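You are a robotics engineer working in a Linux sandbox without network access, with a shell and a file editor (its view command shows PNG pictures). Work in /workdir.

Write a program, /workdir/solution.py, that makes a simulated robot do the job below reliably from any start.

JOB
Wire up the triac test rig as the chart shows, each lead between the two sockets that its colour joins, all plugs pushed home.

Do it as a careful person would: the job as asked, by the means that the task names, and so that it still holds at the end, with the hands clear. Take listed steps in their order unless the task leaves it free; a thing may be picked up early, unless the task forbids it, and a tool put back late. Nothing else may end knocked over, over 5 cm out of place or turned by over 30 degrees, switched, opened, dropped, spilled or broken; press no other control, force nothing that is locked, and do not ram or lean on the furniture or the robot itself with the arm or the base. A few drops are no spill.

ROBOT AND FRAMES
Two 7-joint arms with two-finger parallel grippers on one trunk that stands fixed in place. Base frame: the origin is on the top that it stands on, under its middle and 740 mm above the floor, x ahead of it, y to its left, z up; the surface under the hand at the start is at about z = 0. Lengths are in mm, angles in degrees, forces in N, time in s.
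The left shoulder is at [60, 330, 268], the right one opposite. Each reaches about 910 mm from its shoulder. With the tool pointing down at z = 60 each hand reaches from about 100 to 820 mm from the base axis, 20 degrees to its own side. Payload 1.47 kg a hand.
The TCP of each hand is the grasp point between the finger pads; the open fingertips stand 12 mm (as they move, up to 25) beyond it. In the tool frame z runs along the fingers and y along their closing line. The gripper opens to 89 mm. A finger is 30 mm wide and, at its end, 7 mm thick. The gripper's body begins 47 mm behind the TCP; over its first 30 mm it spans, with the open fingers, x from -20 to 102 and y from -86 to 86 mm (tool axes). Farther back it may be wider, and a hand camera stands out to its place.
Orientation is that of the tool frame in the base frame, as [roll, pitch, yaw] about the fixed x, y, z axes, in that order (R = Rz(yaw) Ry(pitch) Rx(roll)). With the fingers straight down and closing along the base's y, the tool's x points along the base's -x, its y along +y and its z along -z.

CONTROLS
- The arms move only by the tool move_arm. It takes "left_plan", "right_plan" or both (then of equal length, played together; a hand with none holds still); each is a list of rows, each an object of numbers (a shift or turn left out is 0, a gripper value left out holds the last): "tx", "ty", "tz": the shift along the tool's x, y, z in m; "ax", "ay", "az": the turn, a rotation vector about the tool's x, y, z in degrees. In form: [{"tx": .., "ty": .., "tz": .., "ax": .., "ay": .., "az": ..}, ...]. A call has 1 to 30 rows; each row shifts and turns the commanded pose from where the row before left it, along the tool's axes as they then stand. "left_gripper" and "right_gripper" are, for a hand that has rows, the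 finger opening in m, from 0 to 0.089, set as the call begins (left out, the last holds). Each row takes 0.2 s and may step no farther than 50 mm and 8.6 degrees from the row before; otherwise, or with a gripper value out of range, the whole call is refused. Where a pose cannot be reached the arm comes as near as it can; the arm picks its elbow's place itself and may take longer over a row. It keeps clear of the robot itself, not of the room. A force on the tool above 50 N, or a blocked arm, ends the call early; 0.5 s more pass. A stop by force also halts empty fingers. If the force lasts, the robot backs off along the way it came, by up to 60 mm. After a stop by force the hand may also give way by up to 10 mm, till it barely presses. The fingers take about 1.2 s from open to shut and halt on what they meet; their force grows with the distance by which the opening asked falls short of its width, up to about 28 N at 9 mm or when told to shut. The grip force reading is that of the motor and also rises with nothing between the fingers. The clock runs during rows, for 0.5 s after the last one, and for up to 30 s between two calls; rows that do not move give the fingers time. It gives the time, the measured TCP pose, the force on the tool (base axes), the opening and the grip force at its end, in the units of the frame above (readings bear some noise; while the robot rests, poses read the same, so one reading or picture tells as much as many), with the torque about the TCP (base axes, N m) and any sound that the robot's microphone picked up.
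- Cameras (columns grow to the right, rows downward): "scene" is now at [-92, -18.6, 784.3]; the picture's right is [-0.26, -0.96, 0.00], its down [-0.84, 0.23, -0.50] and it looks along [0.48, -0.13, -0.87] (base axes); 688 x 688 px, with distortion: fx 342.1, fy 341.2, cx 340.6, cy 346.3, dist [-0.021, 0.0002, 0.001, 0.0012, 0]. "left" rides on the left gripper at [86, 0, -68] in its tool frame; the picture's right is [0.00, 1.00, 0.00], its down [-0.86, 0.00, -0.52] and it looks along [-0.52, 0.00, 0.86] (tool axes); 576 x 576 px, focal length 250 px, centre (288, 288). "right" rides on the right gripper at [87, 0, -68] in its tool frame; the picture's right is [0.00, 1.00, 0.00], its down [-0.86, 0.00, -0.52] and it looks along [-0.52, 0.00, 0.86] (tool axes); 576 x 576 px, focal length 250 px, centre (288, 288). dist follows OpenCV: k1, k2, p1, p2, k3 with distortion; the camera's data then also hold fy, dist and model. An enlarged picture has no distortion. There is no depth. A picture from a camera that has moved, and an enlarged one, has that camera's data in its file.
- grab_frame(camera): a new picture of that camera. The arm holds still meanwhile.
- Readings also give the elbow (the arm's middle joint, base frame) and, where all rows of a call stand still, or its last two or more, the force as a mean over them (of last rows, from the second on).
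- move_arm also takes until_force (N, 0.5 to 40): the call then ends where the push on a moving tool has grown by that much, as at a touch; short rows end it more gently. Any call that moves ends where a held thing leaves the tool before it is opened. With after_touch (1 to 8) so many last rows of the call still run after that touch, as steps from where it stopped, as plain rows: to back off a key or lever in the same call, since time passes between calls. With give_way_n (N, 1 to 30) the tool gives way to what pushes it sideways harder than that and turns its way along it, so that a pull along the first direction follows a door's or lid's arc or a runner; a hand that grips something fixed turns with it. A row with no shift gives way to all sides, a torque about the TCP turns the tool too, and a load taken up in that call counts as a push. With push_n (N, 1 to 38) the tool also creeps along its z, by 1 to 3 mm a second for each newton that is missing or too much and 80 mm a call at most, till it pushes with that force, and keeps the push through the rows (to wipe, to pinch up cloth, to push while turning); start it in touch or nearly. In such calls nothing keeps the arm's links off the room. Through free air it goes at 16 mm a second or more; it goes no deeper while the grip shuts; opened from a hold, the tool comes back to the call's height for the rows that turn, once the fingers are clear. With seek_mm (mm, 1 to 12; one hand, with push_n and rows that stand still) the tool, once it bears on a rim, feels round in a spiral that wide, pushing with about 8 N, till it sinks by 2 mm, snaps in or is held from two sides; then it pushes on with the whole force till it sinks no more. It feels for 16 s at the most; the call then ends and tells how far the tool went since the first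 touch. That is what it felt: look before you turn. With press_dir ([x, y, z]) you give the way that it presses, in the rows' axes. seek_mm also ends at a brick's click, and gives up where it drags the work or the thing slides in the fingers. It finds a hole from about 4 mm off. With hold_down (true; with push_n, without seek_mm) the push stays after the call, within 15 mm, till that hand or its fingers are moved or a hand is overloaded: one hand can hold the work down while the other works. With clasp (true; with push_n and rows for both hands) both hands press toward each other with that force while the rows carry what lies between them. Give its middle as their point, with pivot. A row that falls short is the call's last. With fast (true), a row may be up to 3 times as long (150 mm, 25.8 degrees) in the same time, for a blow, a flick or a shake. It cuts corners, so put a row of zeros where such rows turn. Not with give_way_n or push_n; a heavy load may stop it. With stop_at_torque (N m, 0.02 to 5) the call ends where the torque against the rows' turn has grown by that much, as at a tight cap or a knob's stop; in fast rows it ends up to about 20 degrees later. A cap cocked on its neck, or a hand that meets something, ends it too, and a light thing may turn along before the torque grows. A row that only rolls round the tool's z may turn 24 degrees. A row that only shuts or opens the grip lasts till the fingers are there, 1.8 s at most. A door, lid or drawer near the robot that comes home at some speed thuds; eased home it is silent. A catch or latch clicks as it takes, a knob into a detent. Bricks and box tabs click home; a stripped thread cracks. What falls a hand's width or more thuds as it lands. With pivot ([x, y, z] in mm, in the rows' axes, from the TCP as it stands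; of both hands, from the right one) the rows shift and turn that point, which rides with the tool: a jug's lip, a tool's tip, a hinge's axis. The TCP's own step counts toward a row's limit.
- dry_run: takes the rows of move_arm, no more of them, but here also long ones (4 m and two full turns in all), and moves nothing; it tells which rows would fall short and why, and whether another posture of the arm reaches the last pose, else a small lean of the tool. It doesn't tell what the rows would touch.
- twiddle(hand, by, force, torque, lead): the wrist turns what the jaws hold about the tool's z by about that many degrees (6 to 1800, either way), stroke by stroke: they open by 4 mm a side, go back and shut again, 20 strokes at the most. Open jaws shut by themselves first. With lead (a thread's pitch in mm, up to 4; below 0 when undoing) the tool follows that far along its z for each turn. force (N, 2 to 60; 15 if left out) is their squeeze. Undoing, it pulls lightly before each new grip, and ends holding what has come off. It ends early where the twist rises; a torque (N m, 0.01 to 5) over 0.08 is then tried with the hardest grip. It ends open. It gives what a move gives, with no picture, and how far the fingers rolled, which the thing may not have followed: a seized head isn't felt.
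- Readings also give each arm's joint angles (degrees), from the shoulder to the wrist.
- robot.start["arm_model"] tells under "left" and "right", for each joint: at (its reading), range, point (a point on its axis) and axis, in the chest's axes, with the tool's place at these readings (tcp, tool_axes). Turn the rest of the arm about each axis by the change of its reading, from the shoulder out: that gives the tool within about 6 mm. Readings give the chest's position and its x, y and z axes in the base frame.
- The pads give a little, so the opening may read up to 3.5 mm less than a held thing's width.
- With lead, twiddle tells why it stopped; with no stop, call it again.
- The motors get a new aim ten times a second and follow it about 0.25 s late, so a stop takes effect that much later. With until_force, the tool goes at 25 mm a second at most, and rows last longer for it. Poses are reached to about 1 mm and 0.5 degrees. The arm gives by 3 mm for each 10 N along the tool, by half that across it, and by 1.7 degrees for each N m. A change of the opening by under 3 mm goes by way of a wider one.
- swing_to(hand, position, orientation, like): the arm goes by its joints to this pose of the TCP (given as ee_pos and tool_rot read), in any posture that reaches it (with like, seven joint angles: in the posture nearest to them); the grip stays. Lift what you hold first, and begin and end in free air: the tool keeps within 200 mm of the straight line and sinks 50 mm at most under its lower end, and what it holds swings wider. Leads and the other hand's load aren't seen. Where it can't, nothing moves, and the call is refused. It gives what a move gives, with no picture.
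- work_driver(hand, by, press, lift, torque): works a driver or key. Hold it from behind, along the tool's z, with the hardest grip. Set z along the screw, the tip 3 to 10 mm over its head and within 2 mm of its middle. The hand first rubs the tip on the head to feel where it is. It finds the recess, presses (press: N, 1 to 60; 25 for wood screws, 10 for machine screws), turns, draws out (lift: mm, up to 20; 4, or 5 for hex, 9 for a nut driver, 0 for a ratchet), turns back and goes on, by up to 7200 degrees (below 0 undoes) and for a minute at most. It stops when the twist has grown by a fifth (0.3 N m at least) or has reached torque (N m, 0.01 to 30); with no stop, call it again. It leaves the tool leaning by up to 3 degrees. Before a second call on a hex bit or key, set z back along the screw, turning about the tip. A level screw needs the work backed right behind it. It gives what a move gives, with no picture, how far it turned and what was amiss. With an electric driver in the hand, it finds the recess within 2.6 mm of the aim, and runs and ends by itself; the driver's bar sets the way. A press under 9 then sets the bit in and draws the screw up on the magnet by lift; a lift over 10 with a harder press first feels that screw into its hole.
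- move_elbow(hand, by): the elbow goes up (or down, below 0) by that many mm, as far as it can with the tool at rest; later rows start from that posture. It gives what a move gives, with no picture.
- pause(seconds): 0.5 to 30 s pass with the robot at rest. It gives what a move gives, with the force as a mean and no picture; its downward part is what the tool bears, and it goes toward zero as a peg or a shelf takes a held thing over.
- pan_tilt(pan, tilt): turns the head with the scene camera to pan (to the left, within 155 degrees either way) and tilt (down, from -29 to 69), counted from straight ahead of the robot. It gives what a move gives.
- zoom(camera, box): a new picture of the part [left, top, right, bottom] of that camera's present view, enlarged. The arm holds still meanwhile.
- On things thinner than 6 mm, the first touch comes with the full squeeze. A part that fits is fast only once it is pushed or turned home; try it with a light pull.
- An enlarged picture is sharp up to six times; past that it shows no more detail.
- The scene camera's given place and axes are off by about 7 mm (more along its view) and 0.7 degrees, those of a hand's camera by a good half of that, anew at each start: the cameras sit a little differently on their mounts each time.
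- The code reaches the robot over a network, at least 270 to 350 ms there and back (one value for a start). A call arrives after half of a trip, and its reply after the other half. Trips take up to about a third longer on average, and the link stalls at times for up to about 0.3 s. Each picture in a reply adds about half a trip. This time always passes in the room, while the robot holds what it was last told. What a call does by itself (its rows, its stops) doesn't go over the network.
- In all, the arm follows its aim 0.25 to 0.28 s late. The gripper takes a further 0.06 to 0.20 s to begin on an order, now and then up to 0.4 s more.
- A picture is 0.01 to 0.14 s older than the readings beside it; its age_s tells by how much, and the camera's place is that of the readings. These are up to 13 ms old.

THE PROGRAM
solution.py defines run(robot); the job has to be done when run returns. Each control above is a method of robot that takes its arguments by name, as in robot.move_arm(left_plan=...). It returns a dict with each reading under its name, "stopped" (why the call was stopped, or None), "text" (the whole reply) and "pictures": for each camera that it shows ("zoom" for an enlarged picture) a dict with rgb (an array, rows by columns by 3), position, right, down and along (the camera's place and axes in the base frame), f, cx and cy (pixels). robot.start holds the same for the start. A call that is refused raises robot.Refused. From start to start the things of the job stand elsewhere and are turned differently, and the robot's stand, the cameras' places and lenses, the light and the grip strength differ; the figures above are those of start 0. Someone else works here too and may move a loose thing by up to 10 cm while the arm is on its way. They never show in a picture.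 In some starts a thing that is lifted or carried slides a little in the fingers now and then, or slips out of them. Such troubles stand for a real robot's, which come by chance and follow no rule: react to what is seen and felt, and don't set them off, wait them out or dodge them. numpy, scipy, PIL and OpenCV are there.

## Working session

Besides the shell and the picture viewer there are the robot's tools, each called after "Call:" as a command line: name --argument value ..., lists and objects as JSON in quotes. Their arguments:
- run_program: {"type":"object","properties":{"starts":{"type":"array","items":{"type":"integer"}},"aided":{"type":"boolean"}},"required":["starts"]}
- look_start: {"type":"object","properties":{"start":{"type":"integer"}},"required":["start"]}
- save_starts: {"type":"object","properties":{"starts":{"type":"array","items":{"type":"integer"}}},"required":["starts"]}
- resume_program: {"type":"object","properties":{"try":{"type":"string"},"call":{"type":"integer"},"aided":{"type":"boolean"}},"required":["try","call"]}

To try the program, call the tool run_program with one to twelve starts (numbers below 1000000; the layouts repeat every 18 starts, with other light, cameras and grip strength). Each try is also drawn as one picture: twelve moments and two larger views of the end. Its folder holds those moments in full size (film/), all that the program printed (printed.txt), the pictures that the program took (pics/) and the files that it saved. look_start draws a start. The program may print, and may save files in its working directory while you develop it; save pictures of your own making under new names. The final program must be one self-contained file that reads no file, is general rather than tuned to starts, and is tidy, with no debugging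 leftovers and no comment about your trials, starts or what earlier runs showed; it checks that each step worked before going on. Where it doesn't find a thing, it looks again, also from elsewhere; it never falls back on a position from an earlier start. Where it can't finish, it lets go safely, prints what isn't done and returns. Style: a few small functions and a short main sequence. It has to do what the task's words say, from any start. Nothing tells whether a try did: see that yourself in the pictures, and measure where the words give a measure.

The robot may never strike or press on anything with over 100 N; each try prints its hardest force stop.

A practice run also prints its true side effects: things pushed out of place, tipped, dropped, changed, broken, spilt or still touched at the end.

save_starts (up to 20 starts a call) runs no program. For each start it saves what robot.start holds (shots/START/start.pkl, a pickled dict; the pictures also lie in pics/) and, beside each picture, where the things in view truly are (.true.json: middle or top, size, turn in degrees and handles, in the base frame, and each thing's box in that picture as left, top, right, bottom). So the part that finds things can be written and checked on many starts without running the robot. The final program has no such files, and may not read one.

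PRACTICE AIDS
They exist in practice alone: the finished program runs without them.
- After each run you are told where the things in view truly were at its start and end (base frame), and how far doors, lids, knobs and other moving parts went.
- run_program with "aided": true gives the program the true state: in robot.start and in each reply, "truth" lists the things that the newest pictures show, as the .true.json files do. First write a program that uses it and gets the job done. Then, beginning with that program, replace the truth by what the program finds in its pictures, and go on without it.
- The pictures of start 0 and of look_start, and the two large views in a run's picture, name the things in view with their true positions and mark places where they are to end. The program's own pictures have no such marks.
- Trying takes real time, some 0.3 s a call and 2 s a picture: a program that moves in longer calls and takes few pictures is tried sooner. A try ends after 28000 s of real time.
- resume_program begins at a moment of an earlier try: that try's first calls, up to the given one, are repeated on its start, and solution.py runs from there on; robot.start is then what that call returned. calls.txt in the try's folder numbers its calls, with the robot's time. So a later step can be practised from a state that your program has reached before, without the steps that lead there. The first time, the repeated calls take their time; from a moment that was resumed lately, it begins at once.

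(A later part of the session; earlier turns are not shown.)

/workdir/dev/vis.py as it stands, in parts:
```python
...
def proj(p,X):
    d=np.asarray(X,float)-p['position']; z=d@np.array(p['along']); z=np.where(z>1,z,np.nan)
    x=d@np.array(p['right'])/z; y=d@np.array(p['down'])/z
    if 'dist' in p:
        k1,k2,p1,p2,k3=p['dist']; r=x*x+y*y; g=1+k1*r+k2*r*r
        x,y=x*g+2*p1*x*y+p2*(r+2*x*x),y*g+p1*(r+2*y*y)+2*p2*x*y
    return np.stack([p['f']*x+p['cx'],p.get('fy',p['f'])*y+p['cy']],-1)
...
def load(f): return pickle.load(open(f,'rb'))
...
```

View /tmp/lay0.png

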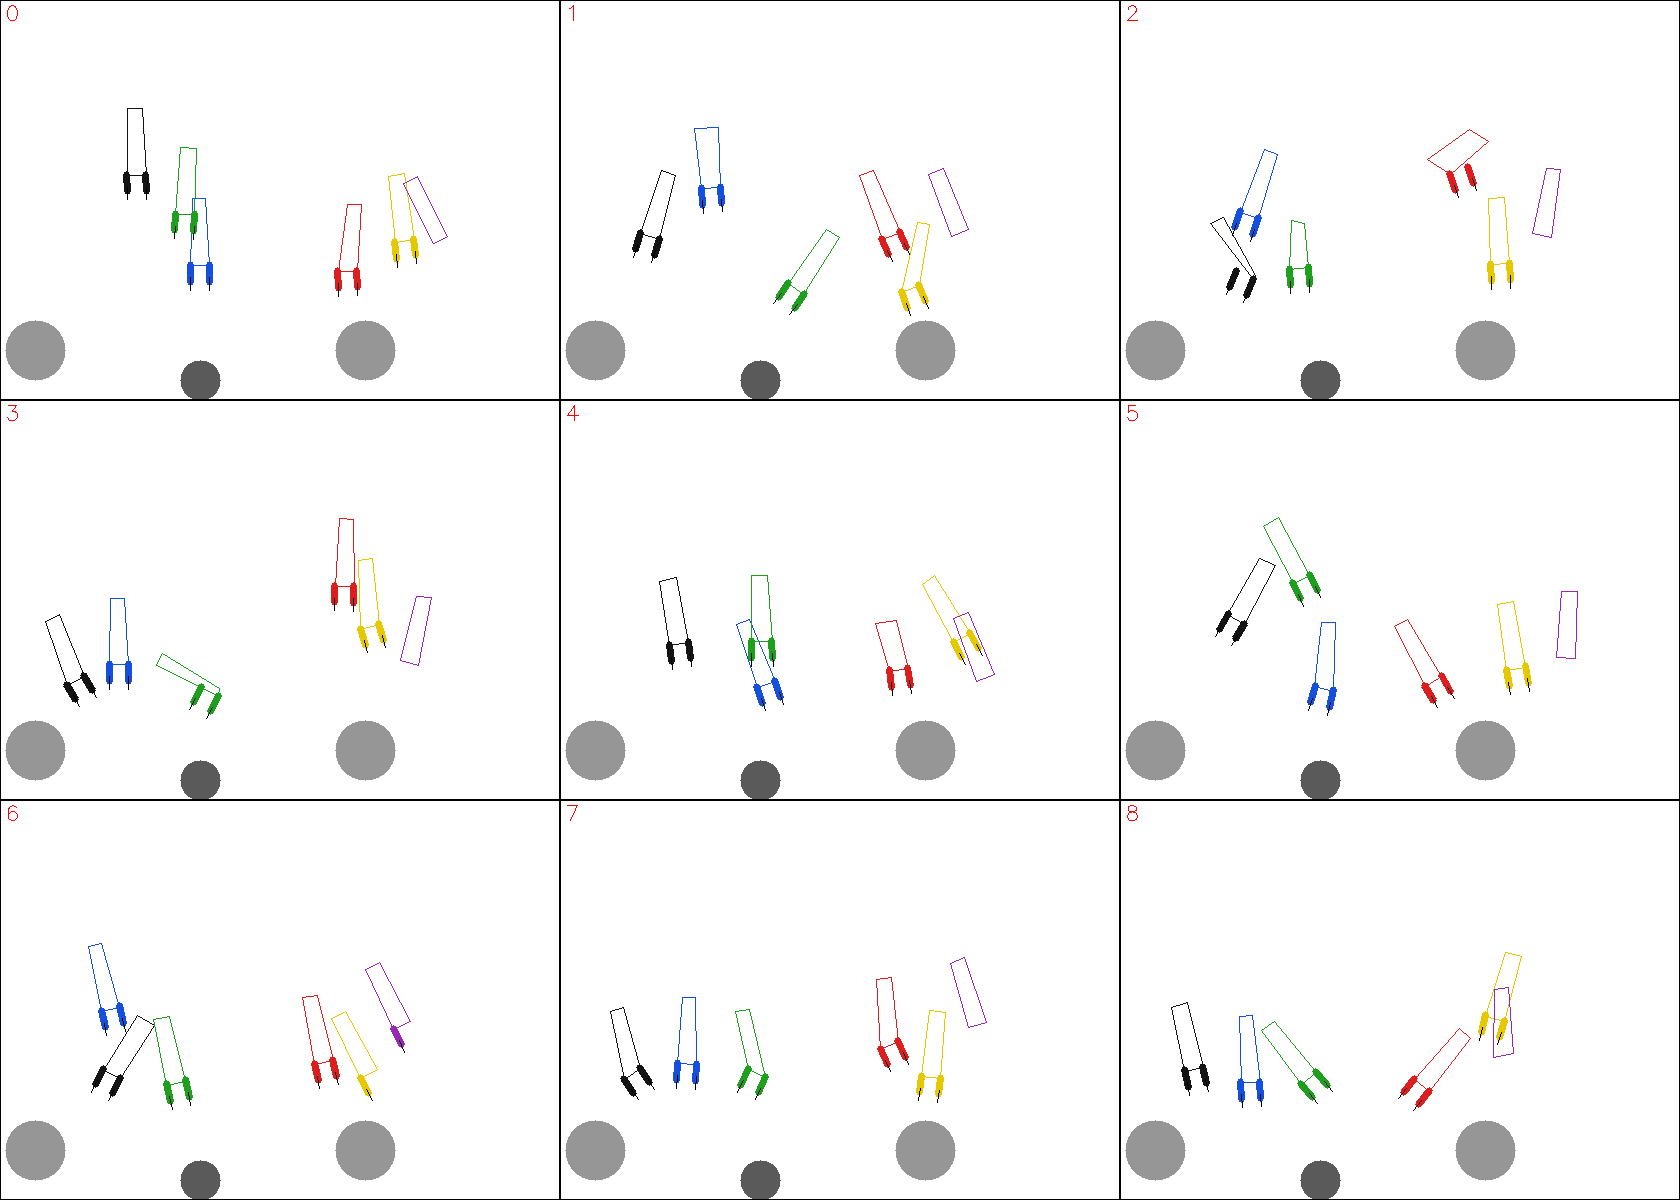

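View /tmp/lay1.png

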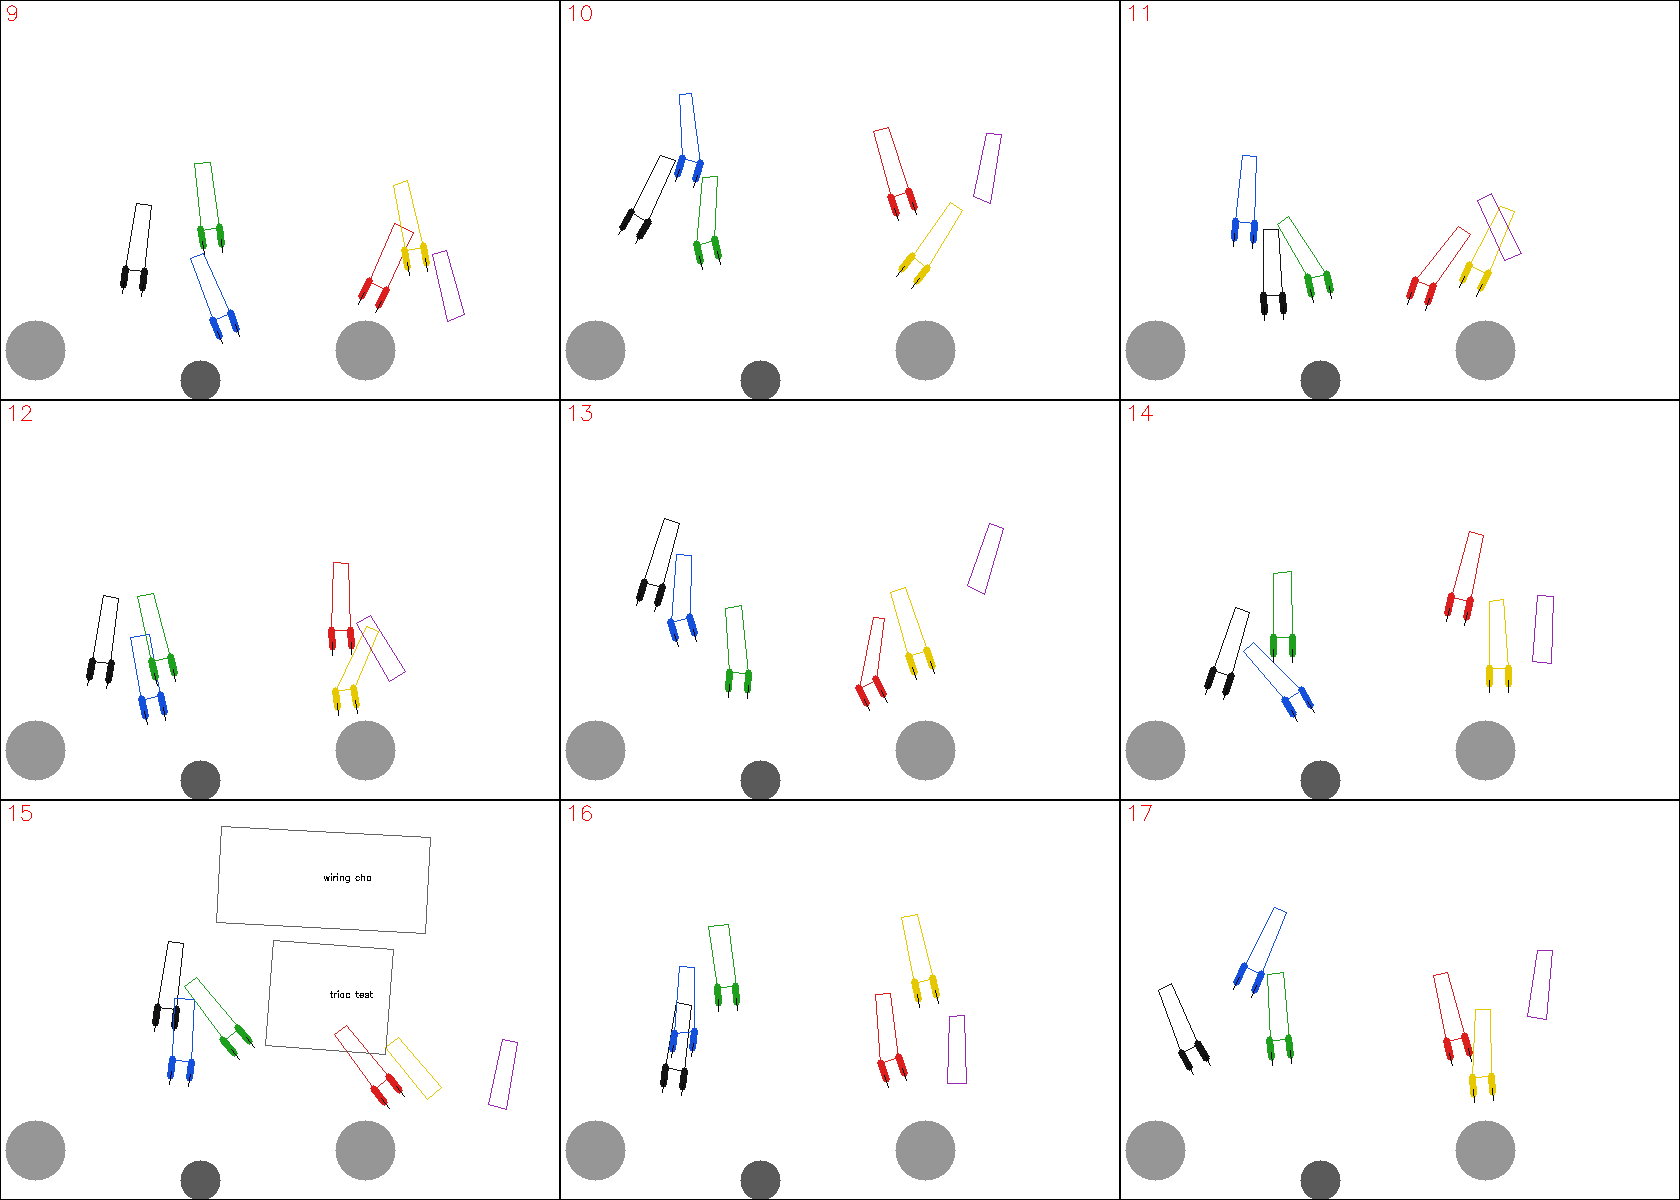

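```bash
mkdir -p /workdir/src; cd /workdir; cat > src/a_geom.py <<'E'
"""Wire up the triac test rig as its chart shows. Lengths in mm, angles in degrees, forces in N."""
from collections import namedtuple
from itertools import product

import cv2
import numpy as np
from scipy import ndimage
from scipy.optimize import least_squares, linear_sum_assignment
from scipy.spatial.transform import Rotation

X, Y, Z = np.eye(3)
DOWN = np.diag([-1.0, 1.0, -1.0])

Pose = namedtuple("Pose", "at axes")
Box = namedtuple("Box", "at axes half")


class Setback(Exception):
    """A step did not work out; the caller makes things safe and tries again."""


# ---------------------------------------------------------------- geometry

def unit(v):
    return v / np.linalg.norm(v, axis=-1, keepdims=True)


def length(v):
    return float(np.linalg.norm(v))


def spin(vector):
    """Rotation matrix of a rotation vector in radians."""
    return cv2.Rodrigues(np.asarray(vector, float))[0]


def turn(axis, degrees):
    return spin(axis * np.radians(degrees))


def twist(axes):
    """Rotation vector, in radians, of a rotation matrix."""
    return cv2.Rodrigues(axes)[0].ravel()


def shifted(pose, by):
    return Pose(pose.at + by, pose.axes)


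def between(start, way, step=40.0, swing=8.0):
    """Poses along straight lines from start through way, at most step mm and swing degrees apart."""
    poses = []
    for goal in way:
        shift, roll = goal.at - start.at, twist(start.axes.T @ goal.axes)
        n = int(max(length(shift) / step, np.degrees(length(roll)) / swing)) + 1
        poses += [Pose(start.at + shift * k / n, start.axes @ spin(roll * k / n)) for k in range(1, n + 1)]
        start = goal
    return poses


def gaps(points, boxes):
    """Signed distance of each point to the nearest box."""
    nearest = np.full(points.shape[:-1], 1e4)
    for box in boxes:
        d = np.abs((points - box.at) @ box.axes) - box.half
        nearest = np.minimum(nearest, np.linalg.norm(np.maximum(d, 0), axis=-1) + np.minimum(d.max(-1), 0))
    return nearest


# ---------------------------------------------------------------- the robot's body

# The right arm with all joints at zero, from its shoulder; the left arm is its mirror image.
SHOULDER = np.array([60.0, -330.0, 268.0])
JOINTS = np.array([[0, 0, 0], [0, 0, 0], [0, 0, 293], [52.5, 0, 293], [-25, 0, 635.5], [-25, 0, 635.5],
                   [-101, 0, 732.5]])
TCP = Pose(np.array([-101, 0, 882.3]), np.diag([-1.0, -1.0, 1.0]))
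LOW = np.array([-172, -110, -172, 5, -172, -90, -172])
HIGH = np.array([172, 112, 172, 172, 172, 170, 172])
# Balls that cover the arm: link, x, y, z, radius.
ARM_BALLS = np.array([
    [0, 0, 0, -10, 66], [1, 0, 52, 0, 60], [1, 0, 50, 70, 58], [1, 0, 15, 140, 56], [2, 5, 0, 215, 56],
    [2, 52, 0, 293, 60], [3, 52, -78, 293, 62], [3, 25, -75, 350, 54], [3, -5, -45, 410, 50],
    [3, -25, -5, 465, 48], [4, -25, -8, 530, 48], [4, -25, -40, 585, 48], [4, -25, -45, 635, 47],
    [5, -25, 10, 635, 48], [5, -95, 0, 625, 50], [5, -101, 0, 680, 48], [6, -101, 0, 735, 44]], float)
FOREARM = 9


def hand_balls(opening):
    """Balls that cover the hand, in tool axes: x, y, z, radius."""
    balls = [(90, 0, -82, 25), (60, 0, -105, 14), (-43, 0, -92, 18), (-43, 0, -110, 18)]
    balls += [(5, y, z, 28) for y in (-27, 0, 27) for z in (-73, -105)]
    balls += [(x, y, -56, 11) for x in (-13, 23) for y in (-44, -22, 0, 22, 44)]
    for s in (-1, 1):
        y = opening / 2
        balls += [(x, s * (y + 3.5), z, 4) for x in (-11.5, 0, 11.5) for z in (22, 13)]
        balls += [(x, s * (y + 6), z, 7) for x in (-8.5, 8.5) for z in (4, -8)]
        balls += [(0, s * (y + dy), z, 15) for dy, z in ((10, -22), (25, -33), (38, -44))]
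    return np.array(balls, float)
E
cat > src/b_arm.py <<'E'


class Arm:
    """One arm: its model, its readings and its moves."""

    def __init__(self, cell, side):
        self.cell, self.side = cell, side
        self.mirror = np.array([1, 1 if side == "right" else -1, 1])
        self.joint_axes = [Y if i % 2 else Z * self.mirror[1] for i in range(7)]
        self.camera_fix = np.zeros(6)

    def read(self, name):
        return np.array(self.cell.reply[f"{self.side}_{name}"], float)

    @property
    def pose(self):
        return Pose(self.read("ee_pos"), Rotation.from_euler("xyz", self.read("tool_rot"), True).as_matrix())

    @property
    def joints(self):
        return self.read("joint angles")

    def links(self, q):
        """Origin and axes of each link, and the tool's pose."""
        at, axes, frames = SHOULDER * self.mirror, np.eye(3), []
        for point, axis, angle in zip(JOINTS, self.joint_axes, q):
            turned = axes @ turn(axis, angle)
            at, axes = at + (axes - turned) @ point, turned
            frames.append(Pose(at, axes))
        return frames, Pose(at + axes @ TCP.at, axes @ TCP.axes)

    def solve(self, q, goal, rounds=6):
        """The posture that takes the tool to goal with the least joint motion from q, or None."""
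        for _ in range(rounds):
            frames, tool = self.links(q)
            miss = np.r_[(goal.at - tool.at) / 1000, twist(goal.axes @ tool.axes.T)]
            if length(miss) < 1e-3:
                return q
            axes = np.array([f.axes @ a for f, a in zip(frames, self.joint_axes)])
            levers = np.array([tool.at - f.at - f.axes @ p for f, p in zip(frames, JOINTS)]) / 1000
            jac = np.c_[np.cross(axes, levers), axes].T
            step = jac.T @ np.linalg.solve(jac @ jac.T + 1e-4 * np.eye(6), miss)
            q = q + np.degrees(step) * min(1.0, 0.5 / np.abs(step).max())
        return None

    def balls(self, q, opening):
        """The balls of arm and hand in a posture, in the base frame."""
        frames, tool = self.links(q)
        arm = [frames[int(b[0])].at + frames[int(b[0])].axes @ (b[1:4] * self.mirror) for b in ARM_BALLS]
        hand = hand_balls(opening)
        return np.c_[np.r_[arm, tool.at + hand[:, :3] @ tool.axes.T], np.r_[ARM_BALLS[:, 4], hand[:, 3]]]
E
cat > dev/t_balls.py <<'E'
import sys; sys.path.insert(0,'dev')
from vis import proj,load
exec(open('src/a_geom.py').read()+open('src/b_arm.py').read())
class C: pass
ims=[]
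for f in sys.argv[1:]:
    st=load(f'shots/{f}/start.pkl'); c=C(); c.reply=st; p=st['pictures']['scene']
    im=cv2.resize(p['rgb'][...,::-1],None,fx=1.3,fy=1.3); 
    for side in('left','right'):
        a=Arm(c,side); B=a.balls(a.joints,89)
        print(a.links(a.joints)[1].at-a.pose.at)
        m=np.zeros(im.shape[:2],np.uint8)
        from scipy.stats import norm
        S=unit(np.random.randn(400,3))
        for b in B:
            uv=proj(p,b[:3]+b[3]*S)*1.3; uv=uv[np.isfinite(uv).all(1)]
            cv2.fillConvexPoly(m,cv2.convexHull(uv.astype(np.int32)),255)
        cv2.drawContours(im,cv2.findContours(m,cv2.RETR_LIST,cv2.CHAIN_APPROX_NONE)[0],-1,(0,0,255),1)
    ims.append(im)
cv2.imwrite('/tmp/a.png',np.hstack(ims))
E
python dev/t_balls.py 2 5; python -c "
import pickle
st=pickle.load(open('/workdir/shots/0/start.pkl','rb'))
print({k:(v if k!='rgb' else v.shape) for k,v in st['pictures']['left'].items()}); print(st.keys())"
```

```text
[ 0.2  0.3 -0.8]
[0.16 0.13 0.51]
[0.21 0.17 0.39]
[-0.14 -0.15  0.05]
{'position': array([304.3, -29.2, 395.5]), 'right': array([ 9.e-04,  1.e+00, -4.e-04]), 'down': array([ 8.567e-01, -4.000e-04,  5.157e-01]), 'along': array([ 0.5157, -0.0009, -0.8567]), 'f': 250.2, 'cx': 288.0, 'cy': 288.0, 'age_s': 0.033, 'rgb': (576, 576, 3)}
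dict_keys(['stopped', 'text', 'time_s', 'left_ee_pos', 'left_tool_rot', 'left_wrist_force', 'left_ft_torque', 'left_opening', 'left_gripper_force', 'left_joint angles', 'left_elbow', 'right_ee_pos', 'right_tool_rot', 'right_wrist_force', 'right_ft_torque', 'right_opening', 'right_gripper_force', 'right_joint angles', 'right_elbow', 'chest position', 'chest axes', 'head pan, tilt', 'pictures', 'arm_model'])
```

View /tmp/a.png

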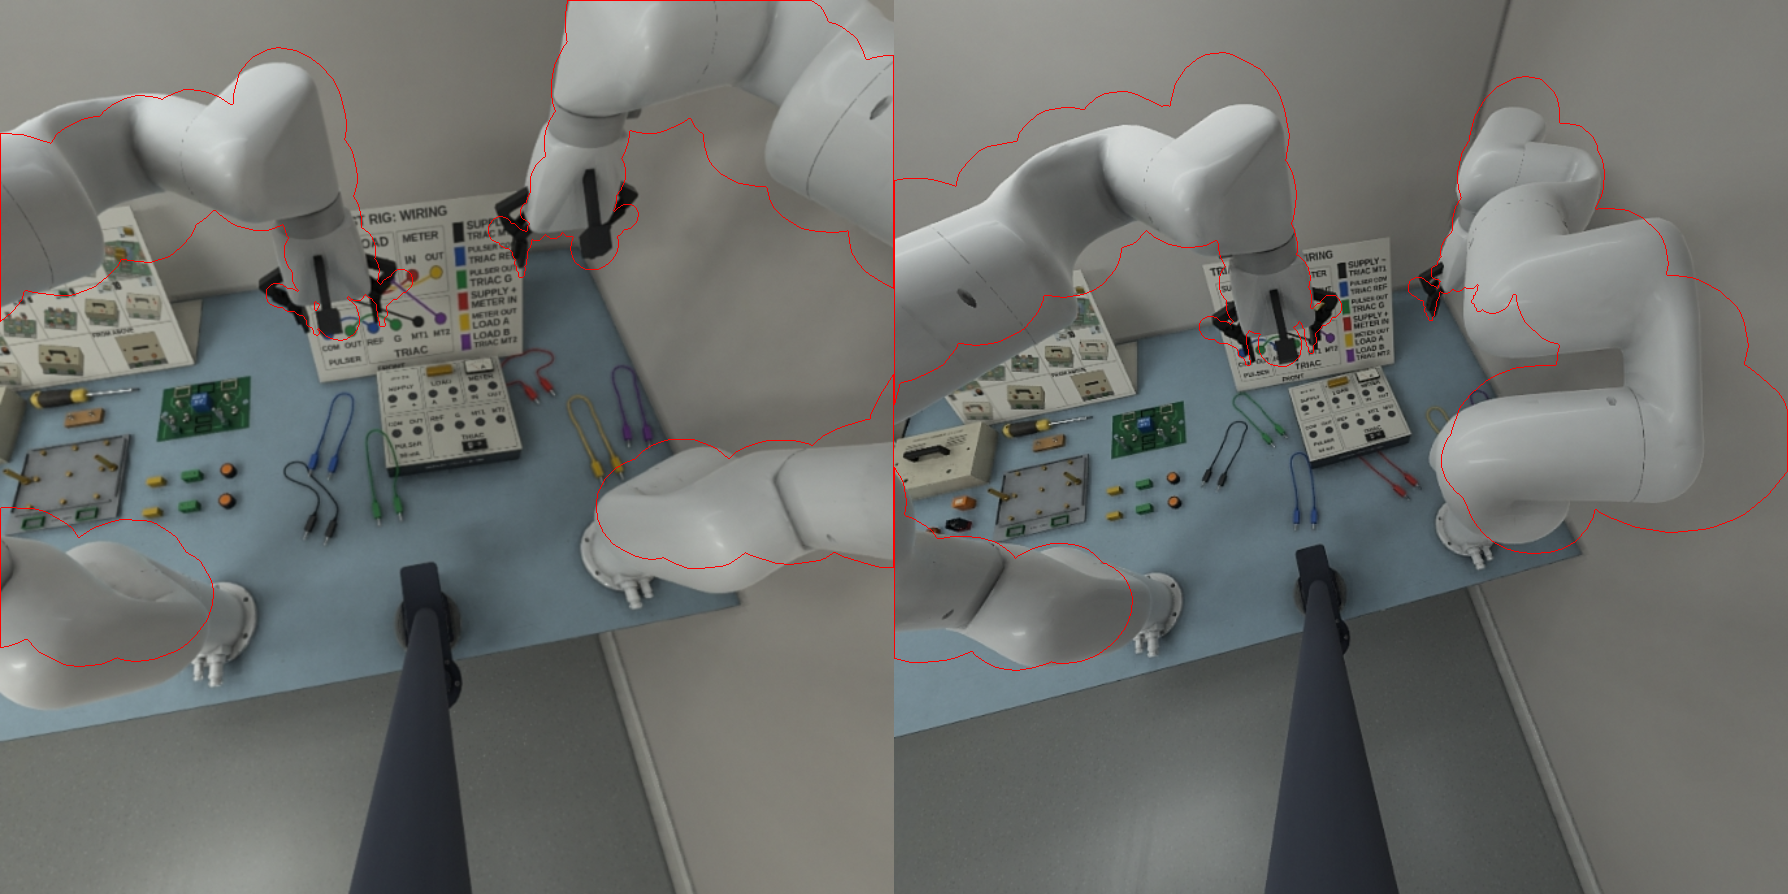

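```bash
cd /workdir; python dev/t_balls.py 11 0; python -c "
import pickle
for s in range(18):
    st=pickle.load(open(f'/workdir/shots/{s}/start.pkl','rb')); print(s,st['left_joint angles'],st['right_joint angles'])"
```

```text
[ 0.35 -0.35  0.04]
[ 0.06  0.19 -0.17]
[-0.56 -0.35  0.3 ]
[ 0.16  0.03 -0.25]
0 [43.1, 1.7, 4.4, 98.3, -0.1, 80.0, -132.5] [-53.6, -42.1, 26.2, 126.1, 17.3, 92.8, 147.3]
1 [39.8, -16.4, 7.4, 111.1, 2.1, 85.2, -133.2] [-57.1, -38.7, 33.7, 124.5, 20.3, 89.2, 150.1]
2 [40.1, -9.2, 0.2, 116.8, 0.0, 72.5, -139.7] [17.9, -26.1, -2.7, 122.1, -1.2, 83.9, -164.4]
3 [10.4, 11.4, 25.9, 99.4, -5.3, 70.4, -142.3] [-55.0, -38.0, 36.1, 129.5, 21.4, 83.2, 152.2]
4 [24.7, 9.8, 16.9, 97.2, -3.0, 73.4, -137.8] [-52.5, -32.6, 23.7, 122.2, 12.6, 88.2, 147.4]
5 [35.6, -6.6, 17.3, 101.2, 2.0, 85.1, -127.3] [-55.4, -36.8, 37.3, 129.2, 21.5, 82.1, 152.9]
6 [46.2, -11.3, -6.3, 117.0, -1.3, 74.2, -139.7] [-54.0, -26.7, 46.1, 119.9, 19.2, 79.9, 165.4]
7 [28.3, -3.0, 2.8, 115.2, 0.2, 67.8, -149.0] [-48.3, -40.5, 37.0, 127.3, 23.0, 87.2, 160.3]
8 [46.8, -13.6, -7.9, 118.2, -1.9, 75.3, -140.4] [-53.9, -46.9, 40.4, 123.2, 28.4, 95.2, 159.0]
9 [34.6, 12.0, 7.9, 83.2, -1.6, 84.9, -137.5] [-65.9, -21.9, 34.9, 121.3, 12.6, 77.2, 144.2]
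10 [40.2, -9.5, 0.1, 114.9, 0.0, 74.6, -139.7] [-59.2, -21.2, 48.1, 121.0, 16.2, 74.1, 162.3]
11 [32.5, -8.6, 7.7, 109.1, 1.2, 79.4, -140.1] [17.9, -26.1, -2.7, 122.6, -1.2, 83.5, -164.5]
12 [19.6, 1.6, 9.4, 96.5, -0.3, 81.9, -150.9] [15.5, -27.1, -1.3, 129.3, -0.6, 77.8, -165.5]
13 [28.9, 1.0, 5.1, 111.1, -0.1, 67.9, -146.0] [-56.4, -30.9, 41.6, 125.7, 20.3, 79.0, 156.9]
14 [27.8, 5.4, 10.1, 95.2, -1.0, 79.5, -141.9] [-51.1, -46.5, 42.5, 128.6, 29.4, 89.4, 160.7]
15 [43.4, 2.7, 4.7, 102.2, -0.2, 75.2, -131.8] [-66.4, -20.6, 32.3, 115.6, 10.9, 82.1, 142.7]
16 [48.4, -15.6, -10.1, 118.0, -2.8, 77.4, -140.8] [-47.4, -37.5, 39.3, 127.5, 22.8, 83.8, 163.0]
17 [32.5, -8.5, 7.8, 115.3, 1.2, 73.1, -140.1] [-57.7, -33.7, 49.0, 129.4, 25.6, 75.7, 159.2]
```

View /tmp/a.png

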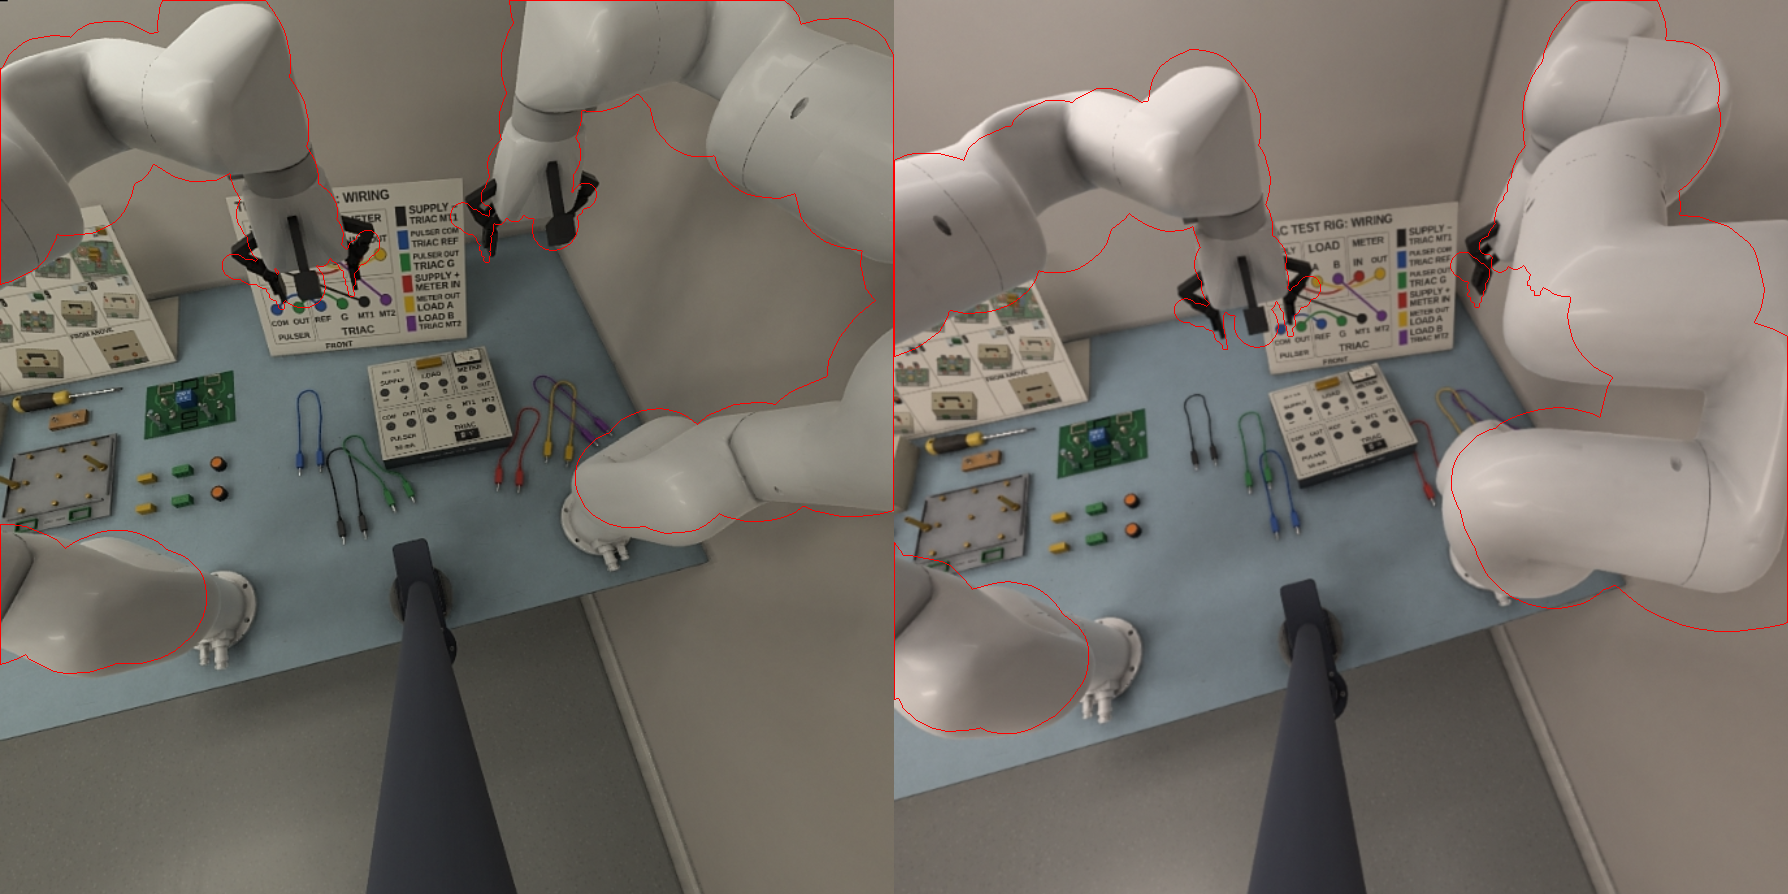

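```bash
cd /workdir; sed -i 's/\[2, 52, 0, 293, 60\], \[3, 52, -78, 293, 62\]/[2, 52, 0, 293, 60], [3, 90, -70, 310, 52], [3, 52, -78, 293, 62]/' src/a_geom.py; python dev/t_balls.py 0 9; cat runs/004_start1/printed.txt | head -30;  cat runs/005_start1/printed.txt | head -30; cat dev/e2.py
```

```text
[-0.56 -0.35  0.3 ]
[ 0.16  0.03 -0.25]
[-0.12  0.02  0.19]
[-0.24 -0.09  0.27]
left at [329.4  60.2 300. ] err [-0.6  0.2  0. ] 0.00 F [-0.5, -0.2, 0.9] open 88.7 q [38.8, -19.1, 5.3, 124.2, 1.8, 74.8, -136.6] t 1.2
[ 330.   -157.39  291.39] [  0.   -58.95 -90.  ]
Traceback (most recent call last):
  File "solution.py", line 63, in run
    r=robot.swing_to(hand='right',position=list(p),orientation=list(torpy(R))); b.last=r; print(r['text'])
Refused: it found no way there; nothing moved
left at [329.6  59.9 299.4] err [-0.4 -0.1 -0.6] 0.10 F [-0.5, -0.2, 0.8] open 88.7 q [38.8, -18.9, 5.4, 124.2, 1.9, 74.7, -136.6] t 1.2
[ 330.   -157.39  368.61] [-180.     58.95  -90.  ]
time_s: 4.5
left_ee_pos: [329.6, 60.0, 299.4]
left_tool_rot: [180.0, 0.0, 180.0]
left_wrist_force: [-0.2, 0.5, 0.8]
left_ft_torque: [0.0, 0.03, 0.02]
left_opening: 88.7
left_gripper_force: 0.1
left_joint angles: [38.8, -19.0, 5.4, 124.2, 1.8, 74.7, -136.5]
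left_elbow: [23.9, 353.2, 562.8]
right_ee_pos: [334.8, -167.0, 364.3]
right_tool_rot: [176.4, 54.7, -96.2]
right_wrist_force: [-0.3, -0.6, 0.1]
right_ft_torque: [-0.03, -0.01, 0.01]
right_opening: 88.7
right_gripper_force: 0.0
right_joint angles: [3.3, -42.0, -7.2, 145.0, 50.7, 81.8, 82.2]
right_elbow: [-96.8, -345.8, 520.5]
the right forearm leant on something, up to 59 N
chest position: [-0.1, -0.0, 268.0]
chest axes: [[1.0, 0.0, 0.0], [0.0, 1.0, 0.0], [0.0, 0.0, 1.0]]
head pan, tilt: [-14.0, 62.3]
hardest press of base, trunk or arm so far: 57 N
stops so far: 1
stopped (right hand): the arm was blocked (forearm on something outside); the commanded pose is now the measured one
grip 12.1 0.1 [0.3, -0.2, 0.2]
grip 12.1 0.1 [-0.5, 0.2, -0.2]
left at [329.1  60.1 300.2] err [-0.9  0.1  0.2] 0.10 F [0.9, 1.1, 0.1] open 12.1 q [26.1, -19.8, 16.2, 124.1, 5.7, 75.2, -50.2] t 12.8
grip 30.0 0.1 [-0.7, 1.0, -0.8]
def look_at(c,target,up):
    # tool pose such that the hand camera at c looks at target, picture-down near `up`
    a=unit(np.array(target,float)-c); d=np.array(up,float); d=unit(d-a*(d@a)); r=np.cross(d,a)
    Rc=np.array([r,d,a]).T
    Tc=np.array([[0,1,0],[-.8567,0,-.5157],[-.5157,0,.8567]]).T
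    R=Rc@Tc.T
    return np.array(c,float)-R@CAM,R
def run(robot):
    b=Bot(robot)
    b.go('left',[([330,60,300],DOWN)])
    p,R=look_at([330,-260,330],[330,60,330],[0,0,1])
    print(p,torpy(R))
    r=robot.swing_to(hand='right',position=list(p),orientation=list(torpy(R))); b.last=r; print(r['text'])
    b.snap('right','g_side_open',[144,100,432,388])
    b.grip('left',12); b.grip('left',12,3)
    b.snap('right','g_side_12',[144,100,432,388])
    b.snap('left','own12')
    b.go('left',[([330,60,300],rot([0,0,1],90)@DOWN)])
    b.snap('right','g_front_12',[144,100,432,388])
    b.snap('right','g_front_12z',[240,250,336,346])
    b.grip('left',30); b.grip('left',30,3)
    b.snap('right','g_front_30',[144,100,432,388])
    b.snap('left','own30')
    b.grip('left',89); b.grip('left',89,3)
    b.snap('right','g_front_89',[144,100,432,388])
    b.snap('right','g_all')
    b.snap('scene','sc')
    p,R=look_at([130,-120,130],[300,-120,30],[0,0,1])
    r=robot.dry_run(right_plan=b.rows('right',[(p,R)],400,80)); print(r['text'])
```

View /tmp/a.png

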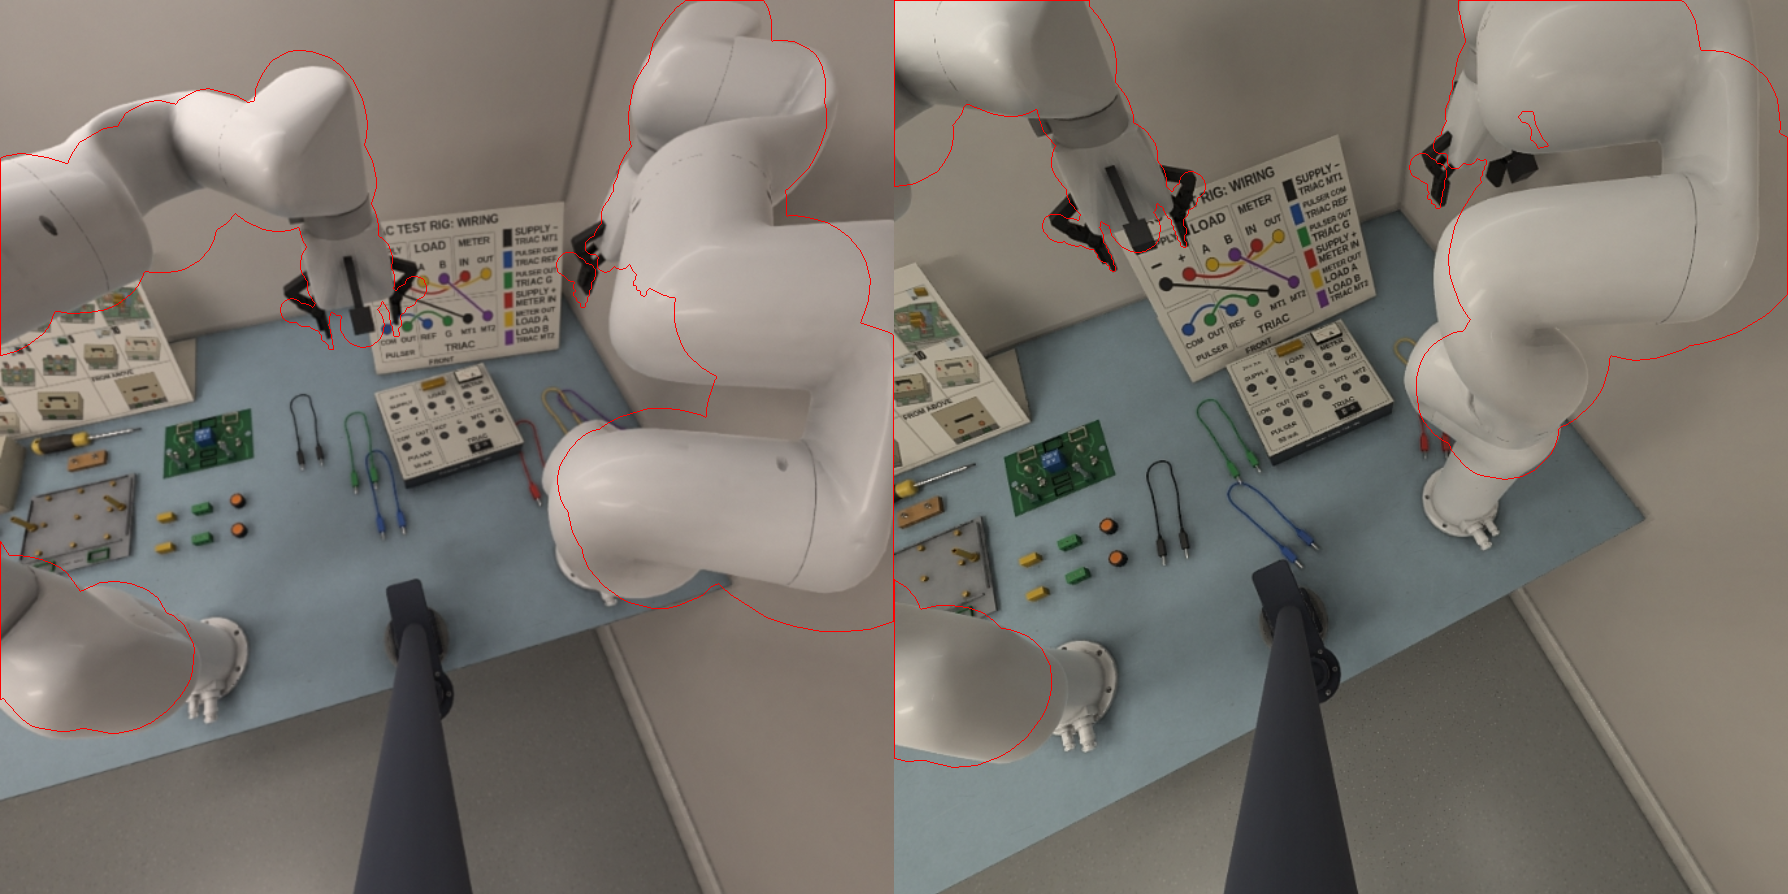

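```bash
cd /workdir; sed -i 's/\[2, 52, 0, 293, 60\], \[3, 90, -70, 310, 52\]/[2, 52, -20, 293, 58], [3, 52, 28, 293, 58]/' src/a_geom.py; python dev/t_balls.py 0 9
```

```text
[-0.56 -0.35  0.3 ]
[ 0.16  0.03 -0.25]
[-0.12  0.02  0.19]
[-0.24 -0.09  0.27]
```

View /tmp/a.png

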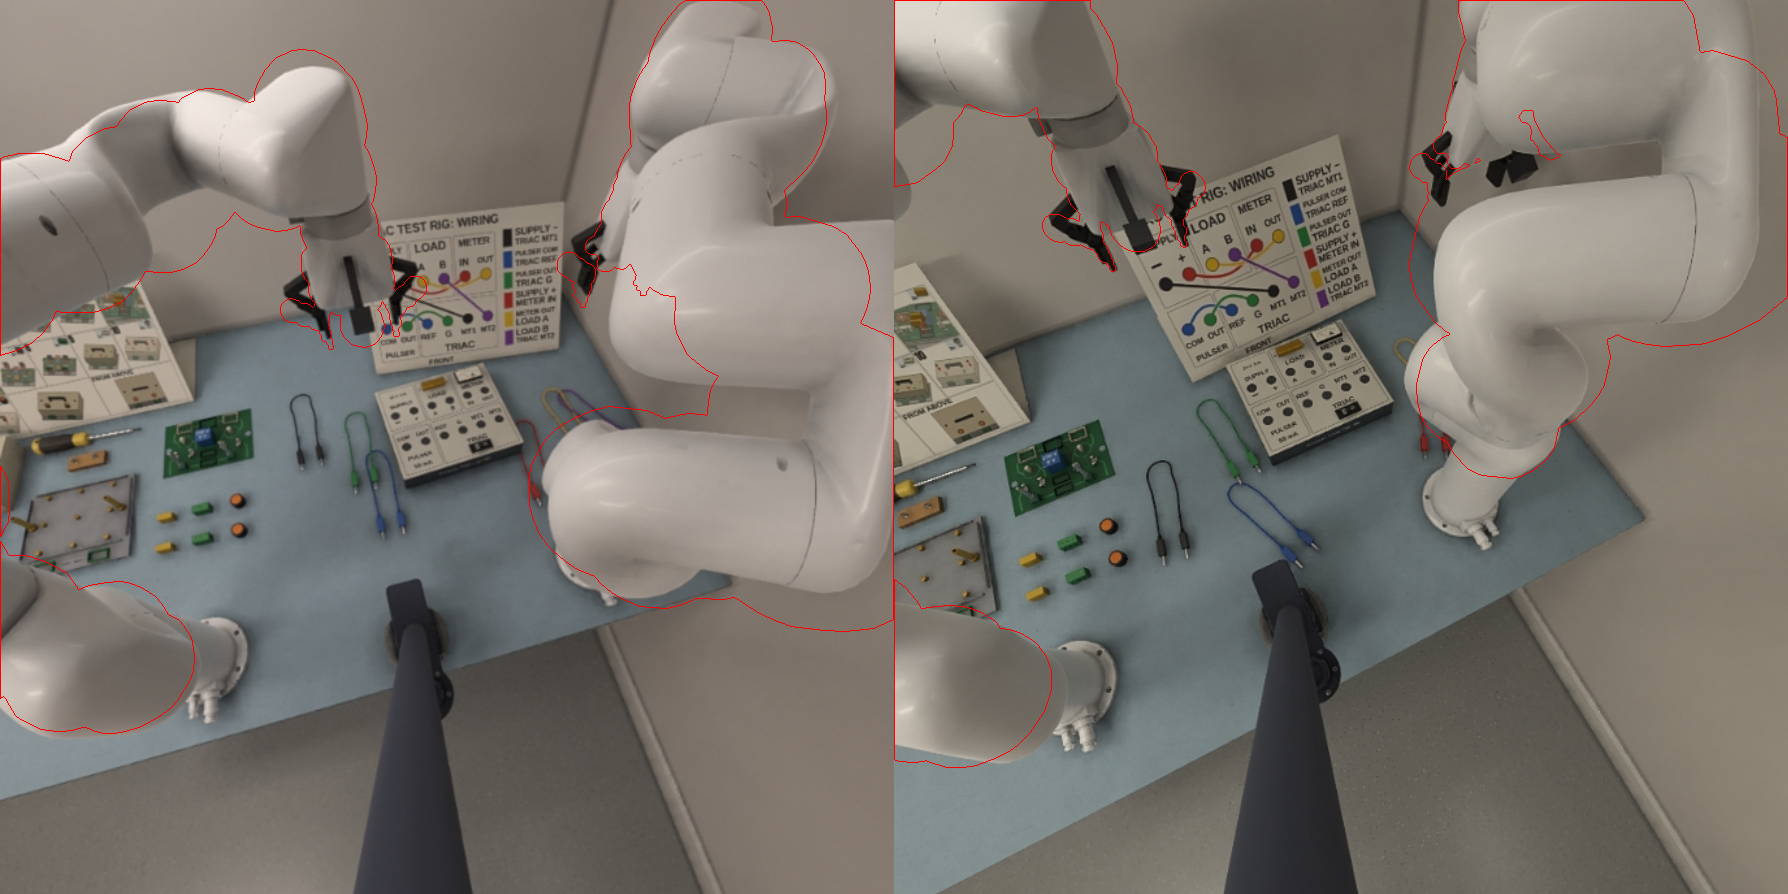

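```bash
cd /workdir; sed -i 's/\[3, 52, 28, 293, 58\]/[3, 52, 15, 293, 56]/; s/\[3, -5, -45, 410, 50\]/[3, -20, -55, 395, 52], [3, -25, 10, 395, 54]/' src/a_geom.py; python dev/t_balls.py 0 5
```

```text
[-0.56 -0.35  0.3 ]
[ 0.16  0.03 -0.25]
[0.21 0.17 0.39]
[-0.14 -0.15  0.05]
```

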